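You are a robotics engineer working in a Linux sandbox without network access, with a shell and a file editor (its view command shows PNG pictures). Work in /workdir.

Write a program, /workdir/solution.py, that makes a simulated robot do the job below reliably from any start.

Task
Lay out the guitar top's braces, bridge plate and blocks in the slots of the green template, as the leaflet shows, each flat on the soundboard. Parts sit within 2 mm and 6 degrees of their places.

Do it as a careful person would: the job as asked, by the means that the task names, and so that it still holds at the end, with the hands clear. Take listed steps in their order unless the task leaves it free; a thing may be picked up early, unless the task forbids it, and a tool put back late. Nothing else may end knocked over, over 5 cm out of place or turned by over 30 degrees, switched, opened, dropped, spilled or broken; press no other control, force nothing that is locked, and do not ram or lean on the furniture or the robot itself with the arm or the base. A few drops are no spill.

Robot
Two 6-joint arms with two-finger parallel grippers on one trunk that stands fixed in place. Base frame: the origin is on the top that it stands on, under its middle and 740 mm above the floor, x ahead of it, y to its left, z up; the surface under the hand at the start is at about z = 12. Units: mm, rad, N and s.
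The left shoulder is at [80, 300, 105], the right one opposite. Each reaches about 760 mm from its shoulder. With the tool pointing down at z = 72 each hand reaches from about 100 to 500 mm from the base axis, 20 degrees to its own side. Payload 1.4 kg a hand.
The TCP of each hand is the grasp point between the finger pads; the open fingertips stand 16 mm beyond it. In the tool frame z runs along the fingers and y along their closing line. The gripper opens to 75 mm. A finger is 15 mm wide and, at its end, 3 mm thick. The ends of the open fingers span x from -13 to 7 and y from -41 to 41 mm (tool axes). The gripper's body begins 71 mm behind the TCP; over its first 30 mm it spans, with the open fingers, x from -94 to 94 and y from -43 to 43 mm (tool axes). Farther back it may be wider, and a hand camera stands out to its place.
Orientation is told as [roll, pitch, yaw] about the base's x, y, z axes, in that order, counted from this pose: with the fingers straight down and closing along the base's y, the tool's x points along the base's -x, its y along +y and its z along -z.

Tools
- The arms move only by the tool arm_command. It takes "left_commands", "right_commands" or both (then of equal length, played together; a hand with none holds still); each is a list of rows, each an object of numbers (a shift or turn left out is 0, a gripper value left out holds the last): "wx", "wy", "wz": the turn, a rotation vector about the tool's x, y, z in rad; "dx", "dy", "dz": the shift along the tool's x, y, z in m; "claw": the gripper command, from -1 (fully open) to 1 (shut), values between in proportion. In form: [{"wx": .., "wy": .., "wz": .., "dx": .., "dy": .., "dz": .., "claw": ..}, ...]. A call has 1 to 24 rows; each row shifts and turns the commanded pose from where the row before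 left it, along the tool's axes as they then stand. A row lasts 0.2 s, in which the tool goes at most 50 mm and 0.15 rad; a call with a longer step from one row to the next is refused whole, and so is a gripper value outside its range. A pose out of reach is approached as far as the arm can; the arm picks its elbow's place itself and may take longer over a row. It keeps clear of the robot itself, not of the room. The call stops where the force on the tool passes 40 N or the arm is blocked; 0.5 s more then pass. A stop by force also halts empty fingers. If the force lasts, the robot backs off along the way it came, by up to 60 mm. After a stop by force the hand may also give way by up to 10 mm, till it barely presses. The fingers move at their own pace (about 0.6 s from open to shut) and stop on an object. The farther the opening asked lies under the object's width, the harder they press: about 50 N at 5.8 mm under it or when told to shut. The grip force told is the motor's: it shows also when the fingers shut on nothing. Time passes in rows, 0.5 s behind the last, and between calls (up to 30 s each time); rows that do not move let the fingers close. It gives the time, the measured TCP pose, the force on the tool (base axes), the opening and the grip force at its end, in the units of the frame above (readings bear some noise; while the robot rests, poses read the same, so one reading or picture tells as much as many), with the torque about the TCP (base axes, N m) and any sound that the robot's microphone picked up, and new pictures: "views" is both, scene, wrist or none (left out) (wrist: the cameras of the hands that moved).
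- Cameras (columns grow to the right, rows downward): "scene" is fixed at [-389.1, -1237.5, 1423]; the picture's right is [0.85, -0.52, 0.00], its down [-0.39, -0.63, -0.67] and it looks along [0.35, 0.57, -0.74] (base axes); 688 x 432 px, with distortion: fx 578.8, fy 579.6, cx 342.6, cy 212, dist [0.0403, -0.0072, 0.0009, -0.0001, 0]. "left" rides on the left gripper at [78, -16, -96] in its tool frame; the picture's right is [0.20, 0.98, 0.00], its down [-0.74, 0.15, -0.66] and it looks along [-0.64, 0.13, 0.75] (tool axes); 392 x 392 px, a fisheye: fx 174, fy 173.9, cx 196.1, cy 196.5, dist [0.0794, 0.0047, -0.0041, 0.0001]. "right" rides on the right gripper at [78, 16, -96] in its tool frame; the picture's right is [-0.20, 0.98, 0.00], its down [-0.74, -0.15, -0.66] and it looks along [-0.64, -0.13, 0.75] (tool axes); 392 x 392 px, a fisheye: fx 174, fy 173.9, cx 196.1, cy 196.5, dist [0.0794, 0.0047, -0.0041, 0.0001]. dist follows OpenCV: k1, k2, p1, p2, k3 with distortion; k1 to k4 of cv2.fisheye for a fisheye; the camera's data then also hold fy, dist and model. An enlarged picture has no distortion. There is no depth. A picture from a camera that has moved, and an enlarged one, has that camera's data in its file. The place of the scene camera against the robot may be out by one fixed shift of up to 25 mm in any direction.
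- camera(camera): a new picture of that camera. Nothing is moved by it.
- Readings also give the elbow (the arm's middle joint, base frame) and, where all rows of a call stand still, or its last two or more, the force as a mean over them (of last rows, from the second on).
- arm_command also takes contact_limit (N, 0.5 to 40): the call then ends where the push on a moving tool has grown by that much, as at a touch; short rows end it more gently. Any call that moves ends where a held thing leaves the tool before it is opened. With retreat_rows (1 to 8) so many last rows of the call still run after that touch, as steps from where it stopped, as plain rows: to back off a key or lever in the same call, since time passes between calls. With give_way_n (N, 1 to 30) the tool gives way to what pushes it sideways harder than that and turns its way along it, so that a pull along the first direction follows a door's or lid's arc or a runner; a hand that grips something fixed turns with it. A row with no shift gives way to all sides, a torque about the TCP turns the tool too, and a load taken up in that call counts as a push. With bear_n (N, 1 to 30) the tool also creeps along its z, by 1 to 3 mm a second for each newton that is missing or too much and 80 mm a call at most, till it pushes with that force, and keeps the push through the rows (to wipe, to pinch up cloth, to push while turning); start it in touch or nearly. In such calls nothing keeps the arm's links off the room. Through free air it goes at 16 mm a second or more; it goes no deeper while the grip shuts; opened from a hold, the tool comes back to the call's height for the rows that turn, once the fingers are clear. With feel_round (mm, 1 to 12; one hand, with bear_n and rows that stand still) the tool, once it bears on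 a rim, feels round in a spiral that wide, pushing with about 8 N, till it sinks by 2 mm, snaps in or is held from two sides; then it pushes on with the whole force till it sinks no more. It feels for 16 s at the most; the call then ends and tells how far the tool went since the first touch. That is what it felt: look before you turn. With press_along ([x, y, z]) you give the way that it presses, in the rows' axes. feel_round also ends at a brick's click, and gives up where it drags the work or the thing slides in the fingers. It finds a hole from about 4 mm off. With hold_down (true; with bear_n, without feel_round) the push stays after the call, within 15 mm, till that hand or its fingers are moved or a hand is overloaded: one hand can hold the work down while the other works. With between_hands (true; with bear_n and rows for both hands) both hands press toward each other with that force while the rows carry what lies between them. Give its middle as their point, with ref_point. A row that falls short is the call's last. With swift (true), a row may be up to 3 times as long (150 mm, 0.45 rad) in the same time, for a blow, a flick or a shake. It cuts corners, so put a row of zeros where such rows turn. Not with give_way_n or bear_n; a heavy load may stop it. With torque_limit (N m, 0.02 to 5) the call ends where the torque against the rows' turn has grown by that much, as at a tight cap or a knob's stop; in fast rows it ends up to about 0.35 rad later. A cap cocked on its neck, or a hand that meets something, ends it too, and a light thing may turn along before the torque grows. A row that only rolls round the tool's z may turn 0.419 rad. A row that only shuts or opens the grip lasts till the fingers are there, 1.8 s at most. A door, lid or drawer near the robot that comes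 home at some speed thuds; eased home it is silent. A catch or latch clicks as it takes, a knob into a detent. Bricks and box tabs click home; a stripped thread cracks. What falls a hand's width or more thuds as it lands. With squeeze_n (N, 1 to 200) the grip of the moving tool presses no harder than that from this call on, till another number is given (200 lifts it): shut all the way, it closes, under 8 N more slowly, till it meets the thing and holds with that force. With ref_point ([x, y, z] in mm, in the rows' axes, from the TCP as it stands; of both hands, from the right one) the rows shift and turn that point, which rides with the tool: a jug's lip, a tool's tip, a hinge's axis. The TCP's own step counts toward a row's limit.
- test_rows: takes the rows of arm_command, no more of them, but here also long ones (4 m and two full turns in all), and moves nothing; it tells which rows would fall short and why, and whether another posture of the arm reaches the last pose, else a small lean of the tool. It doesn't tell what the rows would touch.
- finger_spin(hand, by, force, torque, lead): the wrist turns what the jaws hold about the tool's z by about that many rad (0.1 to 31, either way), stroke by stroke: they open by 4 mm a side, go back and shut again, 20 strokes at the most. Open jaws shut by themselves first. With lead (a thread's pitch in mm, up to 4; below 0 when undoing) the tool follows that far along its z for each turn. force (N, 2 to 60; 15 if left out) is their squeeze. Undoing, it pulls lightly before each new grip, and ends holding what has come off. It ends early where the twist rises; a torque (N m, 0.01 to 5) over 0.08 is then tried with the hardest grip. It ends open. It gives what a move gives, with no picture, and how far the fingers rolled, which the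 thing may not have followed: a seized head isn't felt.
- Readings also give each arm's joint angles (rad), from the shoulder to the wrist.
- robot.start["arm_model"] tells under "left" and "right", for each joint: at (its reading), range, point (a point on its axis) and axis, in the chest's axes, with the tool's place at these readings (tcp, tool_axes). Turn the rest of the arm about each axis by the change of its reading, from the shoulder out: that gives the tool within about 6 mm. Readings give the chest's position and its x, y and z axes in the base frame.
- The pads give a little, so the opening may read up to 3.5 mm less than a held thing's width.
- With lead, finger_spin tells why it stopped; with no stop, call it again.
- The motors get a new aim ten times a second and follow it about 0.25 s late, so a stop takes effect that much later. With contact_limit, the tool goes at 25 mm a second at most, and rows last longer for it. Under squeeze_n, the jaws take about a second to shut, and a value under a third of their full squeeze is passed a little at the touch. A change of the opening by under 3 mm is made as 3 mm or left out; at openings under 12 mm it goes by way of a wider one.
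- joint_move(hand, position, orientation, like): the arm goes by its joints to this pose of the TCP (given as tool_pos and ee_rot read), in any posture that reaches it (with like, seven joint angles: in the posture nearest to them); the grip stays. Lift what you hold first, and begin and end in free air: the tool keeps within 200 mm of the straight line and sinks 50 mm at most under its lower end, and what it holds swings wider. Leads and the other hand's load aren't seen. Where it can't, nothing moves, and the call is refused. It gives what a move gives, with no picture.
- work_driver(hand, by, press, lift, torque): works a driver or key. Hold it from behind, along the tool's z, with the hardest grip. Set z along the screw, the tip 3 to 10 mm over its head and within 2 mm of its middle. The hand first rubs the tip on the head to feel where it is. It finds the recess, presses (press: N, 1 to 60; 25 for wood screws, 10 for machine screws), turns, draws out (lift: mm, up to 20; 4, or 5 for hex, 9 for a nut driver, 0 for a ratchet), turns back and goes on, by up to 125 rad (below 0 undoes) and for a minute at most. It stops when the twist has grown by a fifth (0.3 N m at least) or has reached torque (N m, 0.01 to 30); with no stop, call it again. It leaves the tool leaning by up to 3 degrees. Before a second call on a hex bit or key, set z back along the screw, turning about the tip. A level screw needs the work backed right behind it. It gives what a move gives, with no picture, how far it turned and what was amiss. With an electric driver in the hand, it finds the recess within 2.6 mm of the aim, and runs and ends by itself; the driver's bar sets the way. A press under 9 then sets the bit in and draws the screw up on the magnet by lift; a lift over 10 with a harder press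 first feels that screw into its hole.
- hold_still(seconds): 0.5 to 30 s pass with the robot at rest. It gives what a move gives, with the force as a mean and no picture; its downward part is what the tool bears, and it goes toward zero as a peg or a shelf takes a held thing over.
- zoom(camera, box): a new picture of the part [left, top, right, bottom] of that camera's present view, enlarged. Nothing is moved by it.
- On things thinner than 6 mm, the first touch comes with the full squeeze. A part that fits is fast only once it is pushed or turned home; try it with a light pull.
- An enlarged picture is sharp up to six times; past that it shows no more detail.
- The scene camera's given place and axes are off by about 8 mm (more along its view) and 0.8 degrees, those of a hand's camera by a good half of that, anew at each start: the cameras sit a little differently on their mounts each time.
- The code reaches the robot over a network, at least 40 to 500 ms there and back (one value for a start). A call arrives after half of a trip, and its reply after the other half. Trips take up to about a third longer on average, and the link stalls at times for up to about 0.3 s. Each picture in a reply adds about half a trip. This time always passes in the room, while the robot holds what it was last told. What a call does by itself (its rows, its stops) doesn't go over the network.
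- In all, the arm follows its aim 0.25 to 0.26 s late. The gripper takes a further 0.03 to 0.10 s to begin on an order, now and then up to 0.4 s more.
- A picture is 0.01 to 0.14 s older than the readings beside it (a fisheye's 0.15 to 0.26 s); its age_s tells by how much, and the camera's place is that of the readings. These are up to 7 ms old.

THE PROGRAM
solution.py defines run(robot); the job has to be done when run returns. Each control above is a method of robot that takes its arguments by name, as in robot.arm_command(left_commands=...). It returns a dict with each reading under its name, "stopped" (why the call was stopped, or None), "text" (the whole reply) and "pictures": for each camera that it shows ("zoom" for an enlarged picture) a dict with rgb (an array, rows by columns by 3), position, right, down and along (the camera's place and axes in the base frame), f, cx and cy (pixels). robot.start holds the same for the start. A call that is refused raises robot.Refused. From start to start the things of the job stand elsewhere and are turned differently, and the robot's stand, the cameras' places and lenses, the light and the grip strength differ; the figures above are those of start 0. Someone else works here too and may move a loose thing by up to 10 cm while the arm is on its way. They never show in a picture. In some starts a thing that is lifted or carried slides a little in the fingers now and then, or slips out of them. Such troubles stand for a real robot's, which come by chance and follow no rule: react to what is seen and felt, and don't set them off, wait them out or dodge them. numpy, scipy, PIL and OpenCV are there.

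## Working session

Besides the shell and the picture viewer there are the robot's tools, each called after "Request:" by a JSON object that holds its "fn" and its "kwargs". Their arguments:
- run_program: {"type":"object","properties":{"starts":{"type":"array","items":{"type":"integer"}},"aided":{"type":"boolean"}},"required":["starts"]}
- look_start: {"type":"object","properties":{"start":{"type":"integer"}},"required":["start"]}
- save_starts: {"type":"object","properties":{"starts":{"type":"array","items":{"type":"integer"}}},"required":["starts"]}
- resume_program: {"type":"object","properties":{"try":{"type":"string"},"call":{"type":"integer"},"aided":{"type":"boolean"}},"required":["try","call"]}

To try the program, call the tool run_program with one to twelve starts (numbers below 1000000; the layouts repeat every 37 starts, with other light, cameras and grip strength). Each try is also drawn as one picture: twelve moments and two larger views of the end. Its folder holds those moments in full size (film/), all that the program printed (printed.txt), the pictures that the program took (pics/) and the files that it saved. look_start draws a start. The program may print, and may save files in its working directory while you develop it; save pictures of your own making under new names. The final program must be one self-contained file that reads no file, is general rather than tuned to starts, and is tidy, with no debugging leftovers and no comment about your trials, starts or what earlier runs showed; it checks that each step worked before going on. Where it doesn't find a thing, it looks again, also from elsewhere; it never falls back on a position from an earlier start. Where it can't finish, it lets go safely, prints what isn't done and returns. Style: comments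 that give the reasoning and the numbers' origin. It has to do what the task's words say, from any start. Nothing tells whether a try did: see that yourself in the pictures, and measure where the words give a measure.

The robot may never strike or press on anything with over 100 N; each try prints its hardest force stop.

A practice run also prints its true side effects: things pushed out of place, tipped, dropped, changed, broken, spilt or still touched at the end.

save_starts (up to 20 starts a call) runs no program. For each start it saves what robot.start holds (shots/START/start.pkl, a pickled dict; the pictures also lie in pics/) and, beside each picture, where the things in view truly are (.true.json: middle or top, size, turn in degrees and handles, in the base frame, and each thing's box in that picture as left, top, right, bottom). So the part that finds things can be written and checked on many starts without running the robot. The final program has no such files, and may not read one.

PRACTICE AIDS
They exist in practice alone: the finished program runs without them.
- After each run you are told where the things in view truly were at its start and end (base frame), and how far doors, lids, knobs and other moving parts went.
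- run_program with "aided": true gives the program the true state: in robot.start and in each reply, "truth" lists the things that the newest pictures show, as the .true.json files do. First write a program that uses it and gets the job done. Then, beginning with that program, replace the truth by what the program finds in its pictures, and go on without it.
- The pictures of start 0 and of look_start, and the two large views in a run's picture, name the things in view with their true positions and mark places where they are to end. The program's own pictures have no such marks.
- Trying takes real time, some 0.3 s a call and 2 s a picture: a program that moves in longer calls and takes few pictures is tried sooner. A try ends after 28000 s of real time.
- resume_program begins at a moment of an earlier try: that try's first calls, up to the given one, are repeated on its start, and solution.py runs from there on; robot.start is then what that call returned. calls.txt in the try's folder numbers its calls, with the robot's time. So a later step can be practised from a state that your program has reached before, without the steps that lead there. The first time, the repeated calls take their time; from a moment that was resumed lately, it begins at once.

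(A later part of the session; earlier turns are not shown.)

```bash
cd /workdir; wc -l src/*; cat build.py; cat src/10_geometry.py src/20_kit.py
```

```text
   188 src/10_geometry.py
   153 src/20_kit.py
   354 src/30_vision.py
   193 src/35_parts.py
   260 src/40_arm.py
   226 src/50_space.py
    68 src/55_grasps.py
   368 src/60_survey.py
   353 src/70_handling.py
   306 src/80_job.py
  2469 total
"""python build.py [experiment.py] -> solution.py ; python build.py final -> without the DEV lines"""
import glob,sys,re
text=''.join(open(f).read() for f in sorted(glob.glob('/workdir/src/*.py')))
arg=sys.argv[1] if len(sys.argv)>1 else ''
if arg=='final':
    text=''.join(l for l in text.splitlines(True) if '#DEV' not in l)
else:
    text+='\n'+open('/workdir/dev/devlog.py').read()
    if arg: text+='\n'+open(arg).read()
    text+='\nrun=dev_wrap(run)\n'
compile(text,'solution.py','exec')
open('/workdir/solution.py','w').write(text); print(len(text.splitlines()),'lines')
import collections
import contextlib
import functools
import itertools

import cv2
import numpy as np
from scipy.linalg import block_diag
from scipy.ndimage import distance_transform_edt, gaussian_filter1d, map_coordinates
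from scipy.optimize import least_squares
from scipy.sparse.csgraph import dijkstra
from scipy.spatial import ConvexHull
from scipy.spatial.transform import Rotation

# ----------------------------------------------------------------------------------------------
# Geometry. Units are mm and rad; a pose is a 4 x 4 matrix.
# ----------------------------------------------------------------------------------------------

UP = np.array([0.0, 0.0, 1.0])
TOOL_DOWN = np.diag([-1.0, 1.0, -1.0, 1.0])  # the tool's axes at zero roll, pitch and yaw


def shift(x=0.0, y=0.0, z=0.0):
    """A translation; arrays give a stack of them."""
    pose = np.tile(np.eye(4), np.broadcast(x, y, z).shape + (1, 1))
    pose[..., 0, 3], pose[..., 1, 3], pose[..., 2, 3] = x, y, z
    return pose


def turn(axis, angle):
    """A rotation about x, y or z (axis 0, 1, 2); an array gives a stack of them."""
    i, j = (axis + 1) % 3, (axis + 2) % 3
    pose = np.tile(np.eye(4), np.shape(angle) + (1, 1))
    pose[..., i, i] = pose[..., j, j] = np.cos(angle)
    pose[..., j, i] = np.sin(angle)
    pose[..., i, j] = -pose[..., j, i]
    return pose


def flat_pose(x, y, z, yaw):
    return shift(x, y, z) @ turn(2, yaw)


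def frame(axes, origin):
    """The pose whose axes are nearest to the given columns."""
    u, _, v = np.linalg.svd(axes)
    pose = shift(*origin)
    pose[:3, :3] = u @ v
    return pose


def aligning(a, b):
    """The least rotation that takes one direction to another."""
    axis = np.cross(a, b)
    return from_twist(np.r_[0, 0, 0, unit(axis) * np.arctan2(norm(axis), np.dot(a, b))])


def inverse(pose):
    return np.linalg.inv(pose)


def place(pose, points):
    return np.asarray(points, float) @ pose[:3, :3].T + pose[:3, 3]


def place_each(poses, points):
    return points @ np.swapaxes(poses[..., :3, :3], -1, -2) + poses[..., None, :3, 3]


def from_twist(twist):
    """A pose from six numbers: a shift and a rotation vector."""
    pose = np.eye(4)
    pose[:3, 3] = twist[:3]
    pose[:3, :3] = cv2.Rodrigues(np.array(twist[3:6], float))[0]
    return pose


def to_twist(pose):
    return np.concatenate([pose[..., :3, 3], Rotation.from_matrix(pose[..., :3, :3]).as_rotvec()], -1)


def yaw_of(pose):
    return np.arctan2(pose[1, 0], pose[0, 0])


def norm(vectors):
    return np.linalg.norm(vectors, axis=-1)


def unit(vectors):
    return vectors / (norm(vectors)[..., None] + 1e-12)


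def dot(a, b):
    return (a * b).sum(-1)


def wrap(angle):
    return (angle + np.pi) % (2 * np.pi) - np.pi


def grown(points, margin):
    return (points[:, None] + margin * np.vstack([np.eye(3), -np.eye(3)])).reshape(-1, 3)


def segment_distance(points, a, b):
    along = np.clip(dot(points - a, b - a) / (dot(b - a, b - a) + 1e-9), 0, 1)
    return norm(points - a - along[..., None] * (b - a))


def box_distance(points, pose, low, high):
    """Distance from a box given in the axes of a pose; below zero inside it."""
    local = place(inverse(pose), points)
    beyond = np.maximum(low - local, local - high)
    return norm(np.maximum(beyond, 0)) + np.minimum(beyond.max(-1), 0)


class Linkage:
    """Closed-form kinematics of one arm, with its lengths and ranges from the robot's arm_model.

    The six angles are: azimuth, three bends in the arm's upright plane, the hand's sideways
    lean and its spin. The last two axes meet in one point, the wrist, which lies in that plane.
    """

    def __init__(self, model, chest):
        real = [i for i, (low, high) in enumerate(model["range"]) if high > low]
        points = place(chest, model["point"])[real]
        axes = np.array(model["axis"])[real] @ chest[:3, :3].T
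        tool = chest @ frame(np.transpose(model["tool_axes"]), model["tcp"])
        wrist = points[5] + axes[5] * dot(points[4] - points[5], axes[5])
        self.foot = np.array([*points[0, :2], 0.0])
        self.shoulder = shift(norm(points[1, :2] - points[0, :2]), 0, points[1, 2])
        self.lengths = norm(np.diff([*points[1:4], wrist], axis=0))
        self.wrist_in_tool = place(inverse(tool), wrist)
        angles = self.solve(tool)
        sense = np.sign(dot(self.jacobian(angles)[3:].T, axes))
        spans = np.array(model["range"])[real] - np.array(model["at"])[real, None]
        self.low, self.high = np.sort(angles[:, None] + sense[:, None] * spans).T
        self.low[2] = 0.3  # a nearly straight elbow steers badly

    def frames(self, q):
        """The frames at the foot, shoulder, elbow, forearm's end, wrist and TCP."""
        q = np.asarray(q, float)
        foot = shift(*self.foot) @ turn(2, q[..., 0])
        shoulder = foot @ self.shoulder @ turn(1, q[..., 1])
        elbow = shoulder @ shift(z=self.lengths[0]) @ turn(1, q[..., 2])
        forearm = elbow @ shift(z=self.lengths[1]) @ turn(1, q[..., 3] - np.pi)
        wrist = forearm @ shift(z=-self.lengths[2]) @ turn(0, q[..., 4])
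        tool = wrist @ turn(2, q[..., 5]) @ TOOL_DOWN @ shift(*-self.wrist_in_tool)
        return foot, shoulder, elbow, forearm, wrist, tool

    def tool(self, q):
        return self.frames(q)[-1]

    def jacobian(self, q):
        """Shift of the TCP and turn of the tool (base axes) for each joint's turn."""
        frames = self.frames(q)
        columns = []
        for link, axis in ((0, 2), (1, 1), (2, 1), (3, 1), (4, 0), (4, 2)):
            direction = frames[link][:3, axis]
            columns.append([*np.cross(direction, frames[-1][:3, 3] - frames[link][:3, 3]), *direction])
        return np.transpose(columns)

    def solve(self, tool):
        """Joint angles for tool poses; for those out of reach the elbow comes out straight."""
        wrist = tool[..., :3, 3] + tool[..., :3, :3] @ self.wrist_in_tool - self.foot
        azimuth = np.arctan2(wrist[..., 1], wrist[..., 0])
        hand = turn(2, -azimuth) @ tool @ TOOL_DOWN
        pitch = np.arctan2(hand[..., 0, 2], hand[..., 2, 2])
        lean = -np.arcsin(np.clip(hand[..., 1, 2], -1, 1))
        spin = np.arctan2(hand[..., 1, 0], hand[..., 1, 1])
        upper, fore, last = self.lengths
        out = norm(wrist[..., :2]) + last * np.sin(pitch) - self.shoulder[0, 3]
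        up = wrist[..., 2] + last * np.cos(pitch) - self.shoulder[2, 3]
        cosine = (out ** 2 + up ** 2 - upper ** 2 - fore ** 2) / (2 * upper * fore)
        elbow = np.arccos(np.clip(cosine, -1, 1))
        shoulder = np.arctan2(out, up) - np.arctan2(fore * np.sin(elbow), upper + fore * np.cos(elbow))
        return np.stack([azimuth, shoulder, elbow, np.pi + pitch - shoulder - elbow, lean, spin], -1)

    def sag(self, q):
        """How far the joints give, unread, under the hand's weight: in proportion to its lever."""
        upper, fore, last = np.moveaxis(np.sin(np.cumsum(q[..., 1:4], -1)) * (self.lengths + (0, 0, 56)), -1, 0)
        levers = [0 * last, upper + fore + last, fore + last, last, -56 * np.sin(q[..., 4]), 0 * last]
        return np.stack(levers, -1) * [0, 3e-5, 3e-5, 8e-5, 24e-5, 0]  # rad per mm, measured with the cameras

    def room(self, q):
        """The angle left to the nearest limit."""
        return np.minimum(q - self.low, self.high - q).min(-1)


# ----------------------------------------------------------------------------------------------
# The kit, measured in enlarged pictures of the parts and the template.
# A part's frame lies in the middle of its underside: x along it, y across it (the way it is
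# gripped), z up. The template's frame lies on its upper face where the two long slots cross,
# with x toward the end block.
# ----------------------------------------------------------------------------------------------

TEMPLATE_HEIGHT = 19.0  # upper face over the bench
SLOT_DEPTH = 4.0
BOARD_HEIGHT = 12.0  # of the work board under the soundboard
BOARD = (np.array([-190.0, -159.0, -TEMPLATE_HEIGHT]), np.array([230.0, 159.0, 0.0]))  # with all on it
SOUND_HOLE = (-64.0, 35.0)  # x of its middle, radius
HALF_OUTLINE = np.array([
    (-183.1, 0.0), (-182.5, 24.0), (-181.0, 43.0), (-178.7, 58.5), (-176.1, 69.8), (-171.6, 80.4),
    (-164.6, 90.8), (-155.6, 99.9), (-145.4, 107.4), (-135.2, 112.4), (-123.1, 115.6), (-110.5, 116.1),
    (-98.0, 114.4), (-86.6, 112.0), (-75.5, 108.8), (-65.8, 105.1), (-56.2, 100.5), (-47.0, 97.9),
    (-37.5, 97.1), (-29.5, 98.2), (-20.5, 101.3), (-12.2, 104.9), (-3.4, 109.3), (5.5, 114.4),
    (14.0, 119.9), (23.6, 125.4), (35.4, 131.4), (45.4, 136.0), (57.3, 140.8), (68.5, 144.4),
    (81.1, 147.5), (93.0, 149.6), (105.7, 150.9), (119.4, 150.9), (131.4, 149.7), (143.3, 147.3),
    (156.3, 143.4), (167.8, 137.8), (178.5, 130.0), (188.2, 120.4), (197.0, 108.8), (203.9, 97.4),
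    (210.0, 84.4), (214.8, 70.5), (218.2, 55.6), (220.5, 41.0), (222.1, 25.2), (222.9, 10.0), (223.0, 0.0)])
OUTLINE = np.vstack([HALF_OUTLINE, HALF_OUTLINE[-2:0:-1] * [1, -1]])
NOTCH_X = -40.0  # both cross braces are notched 100 mm from their end at the sound hole
STAND_HEIGHT = 8.0  # of the stands on which the thin parts are served
LOW_THINGS = 32.0  # the height of everything on the bench but the blocks and the leaflets
TOE_HEIGHT = 5.4  # of a tapered part at its ends
EDGE_ROUNDING = 0.7


class Stance:
    """A way for a part to lie on a level floor, and the side across which it is then gripped.

    Its frame lies on the floor under the part's middle, with y along the closing line.
    """

    def __init__(self, shape, rotation):
        self.shape = shape
        self.length, self.width, self.height = (abs(rotation[:3, :3]) @ shape.size).round(3)
        self.pose = shift(z=self.height / 2) @ rotation @ shift(*-shape.middle)  # of the part
        self.across, self.up = rotation[1:3, :3].round()  # in the part's axes
        self.upright = self.up[2] == 1

    def spread(self, *values):
        """Shifts along and turns about this frame's axes, told in those of the part."""
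        return (np.reshape(values, (2, 3)) @ abs(self.pose[:3, :3])).ravel()


class Shape:
    """A wooden part, taken as convex. A tapered one's top slopes down toward both ends."""

    def __init__(self, name, size, wood, tapered=False, notch=None, footprint=None, play=(0.6, 0.4)):
        self.name, self.wood, self.notch = name, wood, notch
        self.size = np.array(size, float)
        self.length, self.width, self.height = self.size
        self.taper = min(0.3 * self.length, 55.0) if tapered else 0.0  # the length of a slope
        self.play = np.array(play)  # room in its slot at each end and each side
        self.thin = self.height < 8  # little of it stands out of the slot
        self.tall = self.height > LOW_THINGS
        self.reversible = notch is None and footprint is None
        # Its square corners, by end and side: one of these leads the way into its slot.
        self.leads = list(itertools.product((1, -1), (-1, 1) if footprint is None else (-1,)))
        if footprint is None:
            footprint = np.array([(1, 1), (-1, 1), (-1, -1), (1, -1)]) * self.size[:2] / 2
        self.footprint = np.array(footprint, float)
        levels = [(0, 0), (0, TOE_HEIGHT), (self.taper, self.height)] if tapered else [(0, 0), (0, self.height)]
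        self.corners = np.array([(x - np.sign(x) * inset, y, z) for inset, z in levels for x, y in self.footprint])
        self.middle = np.array([0, 0, self.height / 2])
        spine = np.linspace(-self.length / 2, self.length / 2, int(self.length / 20) + 2)[1:-1]
        self.outline = np.vstack([self.corners, np.outer(spine, (1, 0, 0))])  # for clearance checks
        faces = [*turn(0, np.radians([0, 90, 180, 270])), *turn(1, np.radians([] if tapered else [90, 270]))]
        stances = (Stance(self, turn(2, yaw) @ face) for face in faces for yaw in (0, np.pi / 2))
        self.stances = [stance for stance in stances if max(stance.width, stance.height) < 68]  # the gripper opens to 75
        hull = ConvexHull(self.corners)
        self.planes = np.unique(hull.equations.round(6), axis=0)
        # Points along all edges, each with the edge's direction and the normals of its two faces.
        on_plane = np.abs(self.corners @ self.planes[:, :3].T + self.planes[:, 3]) < 1e-2
        samples = []
        for i, j in itertools.combinations(range(len(self.corners)), 2):
            faces = self.planes[on_plane[i] & on_plane[j], :3]
            if len(faces) == 2:
                span = self.corners[j] - self.corners[i]
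                count = int(np.clip(np.sqrt(4 * norm(span)), 2, norm(span) / 1.2))
                for along in np.linspace(1.2, norm(span) - 1.2, count):
                    samples.append([self.corners[i] + unit(span) * along, unit(span), *faces])
        self.edge_points, self.edge_ways, self.faces_a, self.faces_b = np.transpose(samples, (1, 0, 2))

    def stances_at(self, pose):
        """The stances on the face that is most nearly down in a pose."""
        nearest = max(self.stances, key=lambda stance: stance.up @ pose[2, :3])
        return [stance for stance in self.stances if stance.up @ nearest.up == 1]

    def right_way_up(self, pose):
        """Parts without a taper are the same upside down."""
        return pose @ shift(z=self.height) @ turn(1, np.pi) if pose[2, 2] < 0 and not self.taper else pose

    def rim(self, eyes):
        """For eyes in the part's frame: which edge points are on its outline, and the way out of that."""
        sight = eyes[..., None, :] - self.edge_points
        outward = unit(np.cross(self.edge_ways, sight))
        outward *= np.sign(dot(outward, self.faces_a + self.faces_b))[..., None]
        return dot(sight, self.faces_a) * dot(sight, self.faces_b) < 0, outward

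    def contour(self, eye):
        """Points of its outline as an eye sees it, each with the way along and the way out."""
        use, outward = self.rim(eye)
        # The outline runs along the rounding of an edge, a little inside the sharp corner.
        axis = (self.faces_a + self.faces_b) / (1 + dot(self.faces_a, self.faces_b))[:, None]
        return (self.edge_points + EDGE_ROUNDING * (outward - axis))[use], self.edge_ways[use], outward[use]

    def distance(self, points):
        """About how far points (in the part's frame) lie outside it; never too much."""
        return (points @ self.planes[:, :3].T + self.planes[:, 3]).max(-1)


FLAT_BRACE = Shape("flat brace", (140, 15, 6.5), "pale")
BRIDGE_PLATE = Shape("bridge plate", (112, 34, 4), "red", play=(0.5, 0.5),
                     footprint=[(56, -17), (56, -11), (28, 17), (-28, 17), (-56, -11), (-56, -17)])
LOWER_CROSS = Shape("lower cross brace", (280, 8, 16), "pale", tapered=True, notch="up")
UPPER_CROSS = Shape("upper cross brace", (280, 8, 16), "pale", tapered=True, notch="down")
LONG_FINGER = Shape("long finger brace", (58, 7, 12), "pale", tapered=True)
SHORT_FINGER = Shape("short finger brace", (40, 7, 12), "pale", tapered=True)
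LONG_TONE = Shape("long tone bar", (170, 7, 14), "pale", tapered=True)
SHORT_TONE = Shape("short tone bar", (130, 7, 14), "pale", tapered=True)
TRANSVERSE = Shape("transverse bar", (190, 12, 16), "pale", tapered=True)
NECK_BLOCK = Shape("neck block", (56, 26, 58), "red", play=(0.4, 0.6))
END_BLOCK = Shape("end block", (56, 15, 66), "red", play=(0.4, 0.6))
SPACER = Shape("maple spacer", (60, 5, 9), "pale")  # of another kit, but easily taken for a finger brace


class Slot:
    def __init__(self, shape, turned, x, y, yaw):
        """A slot at (x, y, yaw in degrees) in the template's axes turned by so many degrees."""
        self.shape = shape
        self.seat = turn(2, np.radians(turned)) @ flat_pose(x, y, -SLOT_DEPTH, np.radians(yaw))
        self.seats = [self.seat, self.seat @ turn(2, np.pi)] if shape.reversible else [self.seat]
        rim = shape.footprint * (1 + 2 * shape.play / shape.size[:2])
        self.rim = place(self.seat, np.c_[rim, np.zeros(len(rim))])[:, :2]


# In the order of the leaflet's steps 2 to 8.
SLOTS = [
    Slot(FLAT_BRACE, 0, -137, 0, 90), Slot(BRIDGE_PLATE, 0, 59, 0, 90),
    Slot(LOWER_CROSS, 45, 40, 0, 0),
    Slot(UPPER_CROSS, -45, 40, 0, 0),
    Slot(LONG_FINGER, 45, 84, 38, 90), Slot(SHORT_FINGER, 45, 130, 29, 90),
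    Slot(LONG_FINGER, -45, 84, -38, 90), Slot(SHORT_FINGER, -45, 130, -29, 90),
    Slot(LONG_TONE, 0, 125, -12, -70), Slot(SHORT_TONE, 0, 152, 30, -70),
    Slot(TRANSVERSE, 0, -114, 0, 90),
    Slot(NECK_BLOCK, 0, -163, 0, 90), Slot(END_BLOCK, 0, 208, 0, 90),
]
SHAPES = list(dict.fromkeys(slot.shape for slot in SLOTS))
```

```bash
cd /workdir; cat src/30_vision.py
```

```text
# ----------------------------------------------------------------------------------------------
# Pictures, and fitting a model's edges to them
# ----------------------------------------------------------------------------------------------

FINGERTIP_Z = 16.0  # the fingertips' place along the tool's z
FINGERTIP_X = (-5.0, 7.0)  # the span of their flat end
# A finger's cross-sections, from pictures of it: tool z, tool x of its back edge, its thickness.
FINGER_SECTIONS = np.array([(FINGERTIP_Z, FINGERTIP_X[0], 3), (-14, -37, 8), (-40, -85, 20), (-56, -94, 26)])


def hull_planes(points):
    return np.unique(ConvexHull(points).equations.round(6), axis=0)


def moved_planes(planes, pose):
    return planes @ inverse(pose)


FINGER_PIECES = [hull_planes([(x, y, z) for z, back, thick in pair for x in (back, FINGERTIP_X[1]) for y in (0, thick)])
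                 for pair in zip(FINGER_SECTIONS, FINGER_SECTIONS[1:])]
GRIPPER_BODY = hull_planes(list(itertools.product((-94, 7), (-50, 50), (-56, -260))))


def gripper_solids(tool, opening):
    """The gripper as convex pieces, each given by its planes in the base frame."""
    solids = [moved_planes(GRIPPER_BODY, tool)]
    for side in (-1, 1):
        finger = tool @ np.diag([1, side, 1, 1]) @ shift(y=opening / 2)
        solids += [moved_planes(piece, finger) for piece in FINGER_PIECES]
    return solids


def hidden(eye, points, solids, margin):
    """Which points lie behind or in one of the convex solids, these being grown by the margin."""
    result = np.zeros(points.shape[:-1], bool)
    for planes in solids:
        at_eye = planes[:, :3] @ eye + planes[:, 3] - margin
        fall = at_eye - (points @ planes[:, :3].T + planes[:, 3] - margin)
        crossing = at_eye / np.where(fall == 0, 1e-9, fall)
        result |= np.where(fall >= 0, crossing, 0).max(-1) < np.minimum(np.where(fall < 0, crossing, 1).min(-1), 1)
    return result


def sample(image, pixels, outside=0.0):
    flat = np.ascontiguousarray(pixels.reshape(len(pixels), -1, 2), np.float32)
    values = cv2.remap(image, flat, None, cv2.INTER_LINEAR, borderValue=(outside,) * 4)
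    return values.reshape(pixels.shape[:-1] + image.shape[2:])


def greenness(rgb):
    """About 0.2 on the template, 0 on grey and pale things, -0.1 on the bench."""
    return (rgb[..., 1] - rgb[..., 0]) / (rgb[..., 1] + rgb[..., 0] + 20)


class View:
    """A picture with its lens, and with the state of the arm if a hand's camera took it."""
    bench_warmth = 0.3  #DEV

    def __init__(self, picture, arm=None):
        self.rgb = picture["rgb"].astype(np.float32)
        self.size = np.array(self.rgb.shape[1::-1])
        self.focal = np.array([picture["f"], picture.get("fy", picture["f"])])
        self.centre = np.array([picture["cx"], picture["cy"]])
        self.lens, self.dist = picture.get("model"), picture.get("dist")
        self.pose = frame(np.transpose([picture[axis] for axis in ("right", "down", "along")]), picture["position"])
        self.gripper = []
        self.correction = None  # the motion that has put the template in its known place, if one has
        self.number = picture.get("number")  #DEV
        if arm is not None:
            self.side, self.q, self.opening = arm.side, arm.q, arm.opening
            self.anchor(arm)

    def anchor(self, arm):
        """Set the camera's pose and colour cast by the arm's present calibration."""
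        self.bench_warmth = arm.bench_warmth
        self.tool = arm.frames(self.q)[-1]
        self.pose = self.tool @ arm.mount
        self.gripper = gripper_solids(self.tool, self.opening)

    def correct(self, motion):
        if motion is not None:
            self.pose, self.gripper = motion @ self.pose, [moved_planes(solid, motion) for solid in self.gripper]
            self.correction = motion

    @property
    def eye(self):
        return self.pose[:3, 3]

    def project(self, points):
        local = (points - self.eye) @ self.pose[:3, :3]
        if self.lens == "fisheye":
            radius = norm(local[..., :2]) + 1e-9
            angle = np.arctan2(radius, local[..., 2])
            bent = angle * np.polyval([*self.dist[::-1], 1], np.minimum(angle ** 2, 2))
            plane = local[..., :2] * (bent / radius)[..., None]
        else:
            plane = local[..., :2] / np.maximum(local[..., 2:], 1e-3)
            if self.lens is not None:  # the tangential terms come to under half a pixel
                square = np.minimum(dot(plane, plane), 2)[..., None]
                plane = plane * (1 + square * (self.dist[0] + square * self.dist[1]))
        return plane * self.focal + self.centre

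    def rays(self, pixels):
        plane = (pixels - self.centre) / self.focal
        radius = norm(plane)[..., None] + 1e-9
        angles = np.linspace(0, 1.35, 400)
        probes = place(self.pose, np.c_[np.sin(angles), 0 * angles, np.cos(angles)])
        angle = np.interp(radius, (self.project(probes)[:, 0] - self.centre[0]) / self.focal[0], angles)
        return np.concatenate([plane / radius * np.sin(angle), np.cos(angle)], -1) @ self.pose[:3, :3].T

    def on_level(self, pixels, z):
        """Where the pixels' rays meet a level plane."""
        rays = self.rays(pixels)
        return self.eye + rays * ((z - self.eye[2]) / np.minimum(rays[..., 2:], -0.02))

    def framed(self, pixels, border=3):
        inside = ((pixels > border) & (pixels < self.size - 1 - border)).all(-1)
        if self.lens == "fisheye":  # its image circle is 1.2 focal lengths in radius
            inside &= norm(pixels - self.centre) < 1.2 * self.focal[0] - border
        return inside

    def shows(self, points, solids=(), margin=1.5):
        return self.framed(self.project(points)) & ~hidden(self.eye, points, [*self.gripper, *solids], margin)

    def clear_pixels(self, margin):
        """A mask of the pixels that show neither the gripper nor the rim of the lens."""
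        coarse = np.stack(np.meshgrid(*(np.arange(1.5, n, 4) for n in self.size)), -1)
        clear = self.framed(coarse, 0) & ~hidden(self.eye, self.eye + 400 * self.rays(coarse), self.gripper, margin)
        return cv2.resize(clear.astype(np.float32), self.size) > 0.8


class Fit:
    """A fitted pose with its information and mean error, the visible edge points and which of them agree."""

    def __init__(self, pose, points=np.zeros((0, 3)), agree=np.zeros(0, bool), information=None, error=np.inf):
        self.pose, self.points, self.agree, self.information, self.error = pose, points, agree, information, error
        self.count = agree.sum()
        self.share = self.count / max(len(agree), 1)


def slope_of(profiles):
    return gaussian_filter1d(profiles, 1.6, axis=1, order=1, mode="nearest")


def find_edges(target, view, pose, reach):
    """Search across each of the target's visible edge points, up to `reach` mm, for its edge.

    Gives the points, the edges' normals and places in the picture (nan if not found), and the
    pixels per mm.
    """
    points, ways, outward = target.edges(view, pose)
    there = place(pose, points)
    pixels = view.project(there)
    normals = unit((view.project(place(pose, points + 0.3 * ways)) - pixels)[:, ::-1] * [1, -1])
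    normals *= np.sign(dot(view.project(place(pose, points + 0.3 * outward)) - pixels, normals))[:, None]
    scale = norm(edge_gradient(view, pose, points, normals))
    if len(points) == 0:
        return points, normals, pixels, scale
    limit = np.clip(reach * scale, 1.5, 40)[:, None]
    steps = np.arange(-np.ceil(limit.max()) - 3, np.ceil(limit.max()) + 3.1, 0.5)
    lines = pixels[:, None] + normals[:, None] * steps[:, None]
    profiles = np.mean([sample(view.rgb, lines + normals[:, None, ::-1] * [aside, -aside]) for aside in (-1.3, 0, 1.3)], 0)
    smooth = gaussian_filter1d(profiles, 1.2, axis=1, mode="nearest")
    slope, plausible = target.judge(profiles, np.roll(smooth, 4, 1), np.roll(smooth, -4, 1))
    peaks = (slope >= np.roll(slope, 1, 1)) & (slope > np.roll(slope, -1, 1)) & (abs(steps) <= limit)
    merit = peaks * plausible * np.sqrt(abs(slope)) / (1 + 2 * (steps / limit) ** 2)
    best, rows = np.clip(merit.argmax(1), 1, len(steps) - 2), np.arange(len(points))
    before, at, after = slope[rows, best - 1], slope[rows, best], slope[rows, best + 1]
    offset = steps[best] + 0.25 * (before - after) / np.minimum(before - 2 * at + after, -1e-6)
    offset[merit.max(1) == 0] = np.nan
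    return points, normals, pixels + normals * offset[:, None], scale


def edge_gradient(view, pose, points, normals):
    """Pixels along the normals for each mm that the points move along their own frame's axes."""
    pixels = view.project(place(pose, points + 0.05 * np.vstack([np.zeros(3), np.eye(3)])[:, None]))
    return dot(pixels[1:] - pixels[0], normals).T / 0.05


def fit_edges(target, views, pose, reaches, spread, expected=None):
    """Move a pose till the target's edges lie on those in the views.

    `reaches` are the search widths of the rounds; `spread` is how far (mm and rad, in its own
    axes) the pose may well lie from the expected one, or the covariance of that. Blur makes bright
    things look larger, so each view has a common offset of its edges as a further unknown.
    """
    expected = pose if expected is None else expected
    covariance = spread if np.ndim(spread) == 2 else np.diag(np.square(spread))
    stiffness = block_diag(inverse(covariance), np.eye(len(views)) / 0.3 ** 2)
    swell = np.zeros(len(views))
    for reach in reaches:
        found = [find_edges(target, view, pose, reach) for view in views]
        scale = np.concatenate([entry[3] for entry in found])
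        if len(scale) < 8:
            return Fit(pose)
        # An edge is good to 0.15 px and 0.1 mm. Neighbouring points err alike, so ten count as one.
        noise = np.hypot(0.15, 0.1 * scale)
        tolerance = np.maximum(3 * noise, reach * scale / 3)
        for _ in range(3):
            rows, errors = [], []
            for k, (view, (points, normals, pixels, _)) in enumerate(zip(views, found)):
                gradient = edge_gradient(view, pose, points, normals)
                rows.append(np.c_[gradient, np.cross(points, gradient), np.eye(len(views))[[k] * len(points)]])
                errors.append(dot(view.project(place(pose, points)) - pixels, normals) + swell[k])
            rows, errors = np.vstack(rows), np.nan_to_num(np.concatenate(errors), nan=1e4)
            weights = 1 / (1 + (errors / tolerance) ** 2) ** 2 / (10 * noise ** 2)
            normal = rows.T @ (rows * weights[:, None]) + stiffness
            strain = np.r_[to_twist(inverse(expected) @ pose), swell]
            step = -np.linalg.solve(normal, rows.T @ (weights * errors) + stiffness @ strain)
            pose, swell = pose @ from_twist(step), swell + step[6:]
    return Fit(pose, np.vstack([entry[0] for entry in found]), abs(errors) < 3.5 * noise,
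               inverse(inverse(normal)[:6, :6]), np.minimum(abs(errors) / noise, 5).mean())


class Fingers:
    """The outline of both fingers as their own hand's camera sees it, in the tool's frame."""

    OUTER = [(7, 3.05, 13.5), (7, 8.1, -14), (7, 16.75, -34)]
    END = [(6.5, 0.6, 16), (6.5, 2.4, 16)]
    PAD_BEHIND = [(4, 0, 16), (-5, 0, 16), (-15, 0.2, 6)]  # the outline where the pad faces the camera
    PAD_FRONT = [(7, -0.1, 14), (7, -0.1, 0)]

    def edges(self, view, pose):
        eye = place(inverse(pose), view.eye)
        samples = []
        for side in (-1, 1):
            pad = self.PAD_BEHIND if side * eye[1] < view.opening / 2 else self.PAD_FRONT
            for line, outward in ((self.OUTER, (0, 1, 0)), (self.END, (0.7, 0, 0.7)), (pad, (0, -1, 0))):
                line = np.array(line, float) + [0, view.opening / 2, 0]
                for a, b in zip(line, line[1:]):
                    for along in np.linspace(0.1, 0.9, 12):
                        samples.append(np.array([a + (b - a) * along, unit(b - a), outward]) * [1, side, 1])
        samples = np.array(samples)
        samples = samples[view.framed(view.project(place(pose, samples[:, 0])))]
        return samples[:, 0], samples[:, 1], samples[:, 2]

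    def judge(self, profiles, inner, outer):
        slope = norm(slope_of(profiles))
        grey = np.ptp(inner, axis=-1) < 0.25 * inner.max(-1) + 6
        return slope, grey & (inner.max(-1) < 130) & (outer.max(-1) > inner.max(-1) - 5) & (slope > 1.2)

    def fit(self, views):
        """The tool's pose in views taken from one place at different openings."""
        # The camera sits up to some 12 mm off its told place: try all shifts that show in a picture.
        tool = views[0].tool
        tip = np.array(self.END[0])
        sight = unit(tip - place(inverse(tool), views[0].eye))
        axes = np.array([sight, (0, 1, 0), unit(np.cross(sight, (0, 1, 0)))])
        span = np.arange(-13, 13.1, 0.8125)
        shifts = np.array(list(itertools.product(span[::2], span, span))) @ axes
        merit = 0
        for view in views:
            points, _, outward = self.edges(view, tool)
            shade = np.log(cv2.GaussianBlur(view.rgb, (0, 0), 1.2) + 10)
            inner, outer = (sample(shade, view.project(place(tool, (points + sign * outward)[1::4, None] + shifts)), np.nan)
                            for sign in (-0.9, 0.9))
            brighter = outer.max(-1) > inner.max(-1)
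            merit += np.nan_to_num(brighter * np.tanh(3 * norm(outer - inner)) * (np.ptp(inner, axis=-1) < 0.3)).sum(0)
        start = tool @ shift(*shifts[merit.argmax()])
        return fit_edges(self, views, start, (2, 1.5, 1, 0.7, 0.5), (8, 8, 8, 0.01, 0.01, 0.01), tool)


class Template:
    """The borders of the template's green: its outline, the sound hole, the empty slots and the seated parts."""

    PLAN_CORNER = np.array([-250, -250])  # of the plans below, which have a cell for each mm

    def __init__(self):
        angles = np.radians(np.arange(0, 360, 15))
        hole = np.c_[SOUND_HOLE[0] + SOUND_HOLE[1] * np.cos(angles), SOUND_HOLE[1] * np.sin(angles)]
        self.rims = [slot.rim for slot in SLOTS] + [hole, OUTLINE]  # green lies to the right of each
        samples = []
        for number, rim in enumerate(self.rims):
            for a, b in zip(rim, np.roll(rim, -1, 0)):
                way, length = unit(b - a), norm(b - a)
                for along in np.linspace(2.2, length - 2.2, max(2, int(length / 4))):
                    samples.append([*(a + way * along), 0, *way, 0, -way[1], way[0], 0, number])
        samples = np.array(samples)
        samples = samples[abs(samples[:, :2]).sum(1) > 9]  # there is no edge where the slots cross
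        self.points, self.ways, self.outward = samples[:, :3], samples[:, 3:6], samples[:, 6:9]
        self.rim_numbers = samples[:, 9].astype(int)
        self.solids = []  # what lies loose on it or is held over it
        self.filled = []  # slots
        *slots, hole, sheet = (cv2.fillPoly(np.zeros((500, 500), np.uint8), [(rim - self.PLAN_CORNER).round().astype(np.int32)], 1) > 0
                               for rim in self.rims)
        sheet &= ~hole
        self.beyond_outline = (distance_transform_edt(~sheet) - distance_transform_edt(sheet)).astype(np.float32)
        self.within_green = distance_transform_edt(sheet & ~np.any(slots, 0)).astype(np.float32)

    def look_up(self, plan, points, outside=0.0):
        return sample(plan, points[..., :2] - self.PLAN_CORNER, outside)

    def edges(self, view, pose):
        solids = self.solids + [moved_planes(slot.shape.planes, pose @ slot.seat) for slot in self.filled]
        return [np.vstack(entries) for entries in zip(self.cut_edges(view, pose, solids), *self.part_edges(view, pose, solids))]

    def part_edges(self, view, pose, solids):
        """The outlines of the seated parts, where green shows behind them."""
        eye = place(inverse(pose), view.eye)
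        for slot in self.filled:
            points, ways, outward = slot.shape.contour(place(inverse(slot.seat), eye))
            points, ways, outward = place(slot.seat, points), ways @ slot.seat[:3, :3].T, outward @ slot.seat[:3, :3].T
            sight = points + 2.5 * outward - eye
            behind = eye - sight * eye[2] / np.minimum(sight[:, 2:], -1)
            use = (points[:, 2] > 0.5) & (self.look_up(self.within_green, behind) > 1.5)
            use[use] = view.shows(place(pose, behind[use]), solids, 1.0)
            yield points[use], ways[use], -outward[use]

    def cut_edges(self, view, pose, solids):
        sight = place(inverse(pose), view.eye) - self.points
        facing = dot(sight, self.outward)
        # Where the green wall of a cut shows, the green ends at that wall's foot.
        points = self.points - np.outer(facing > 0, SLOT_DEPTH * UP)
        # Leave out slots of which too narrow a strip of floor shows to find its two edges apart.
        floor = np.where(self.rim_numbers < len(SLOTS), 7.8, 20) - SLOT_DEPTH * abs(facing) / sight[:, 2]
        strip = norm(view.project(place(pose, points + self.outward)) - view.project(place(pose, points))) * floor
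        use = np.flatnonzero(strip > 3)
        use = use[view.shows(place(pose, points[use]), solids, 2.0)]
        return points[use], self.ways[use], self.outward[use]

    def judge(self, profiles, inner, outer):
        slope = slope_of(profiles[..., 0])
        return slope, (greenness(inner) > 0.06) & (greenness(outer) < greenness(inner) - 0.05) & (slope > 1.5)

    def search(self, view, middle, span, yaws):
        """Slide the template over the view as seen from above; gives the best pose for each yaw, best first."""
        cell = 3.0
        steps = np.arange(-span - 300, span + 300.1, cell)
        ground = np.stack([*np.meshgrid(middle[0] + steps, middle[1] + steps), np.full((len(steps),) * 2, TEMPLATE_HEIGHT)], -1)
        blue = np.maximum(view.rgb[..., 2] - view.rgb[..., 1], 0) / (view.rgb[..., 1] + 10)
        green = np.clip(10 * (greenness(view.rgb) - blue / 2) - 0.3, -1, 1) * view.clear_pixels(10)
        plan = sample(green, view.project(ground))
        found = []
        for yaw in yaws:
            stamp = np.zeros((201, 201), np.float32)
            board = [(BOARD[i][0], BOARD[j][1]) for i, j in ((0, 0), (0, 1), (1, 1), (1, 0))]
            for rim, value in [(np.array(board) * 1.12, -1), (OUTLINE, 1)] + [(rim, -1) for rim in self.rims[:-1]]:
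                corners = rim @ turn(2, yaw)[:2, :2].T / cell + 100
                cv2.fillPoly(stamp, [corners.round().astype(np.int32)], value)
            _, merit, _, (column, row) = cv2.minMaxLoc(cv2.matchTemplate(plan, stamp, cv2.TM_CCORR))
            found.append((merit, flat_pose(*ground[row + 100, column + 100], yaw)))
        return [pose for _, pose in sorted(found, key=lambda entry: -entry[0])]

    def find(self, views, guess, doubt):
        """Fit the template to views from one place, when it may well lie `doubt` mm off the guess."""
        spread = np.repeat([doubt, doubt / 200], 3)  # the camera's turn, which does it, has a lever of some 200 mm
        fit = fit_edges(self, views, guess, (5, 3, 1.5, 1), spread)
        if fit.share < 0.7:
            yaws = yaw_of(guess) + np.radians(np.arange(-8, 8.1, 2))
            for start in self.search(views[0], guess[:2, 3], 3 * doubt + 15, yaws)[:3]:
                fit = max(fit, fit_edges(self, views, start, (12, 8, 5, 3, 1.5, 1), spread, guess), key=lambda f: f.share)
        return fit
```

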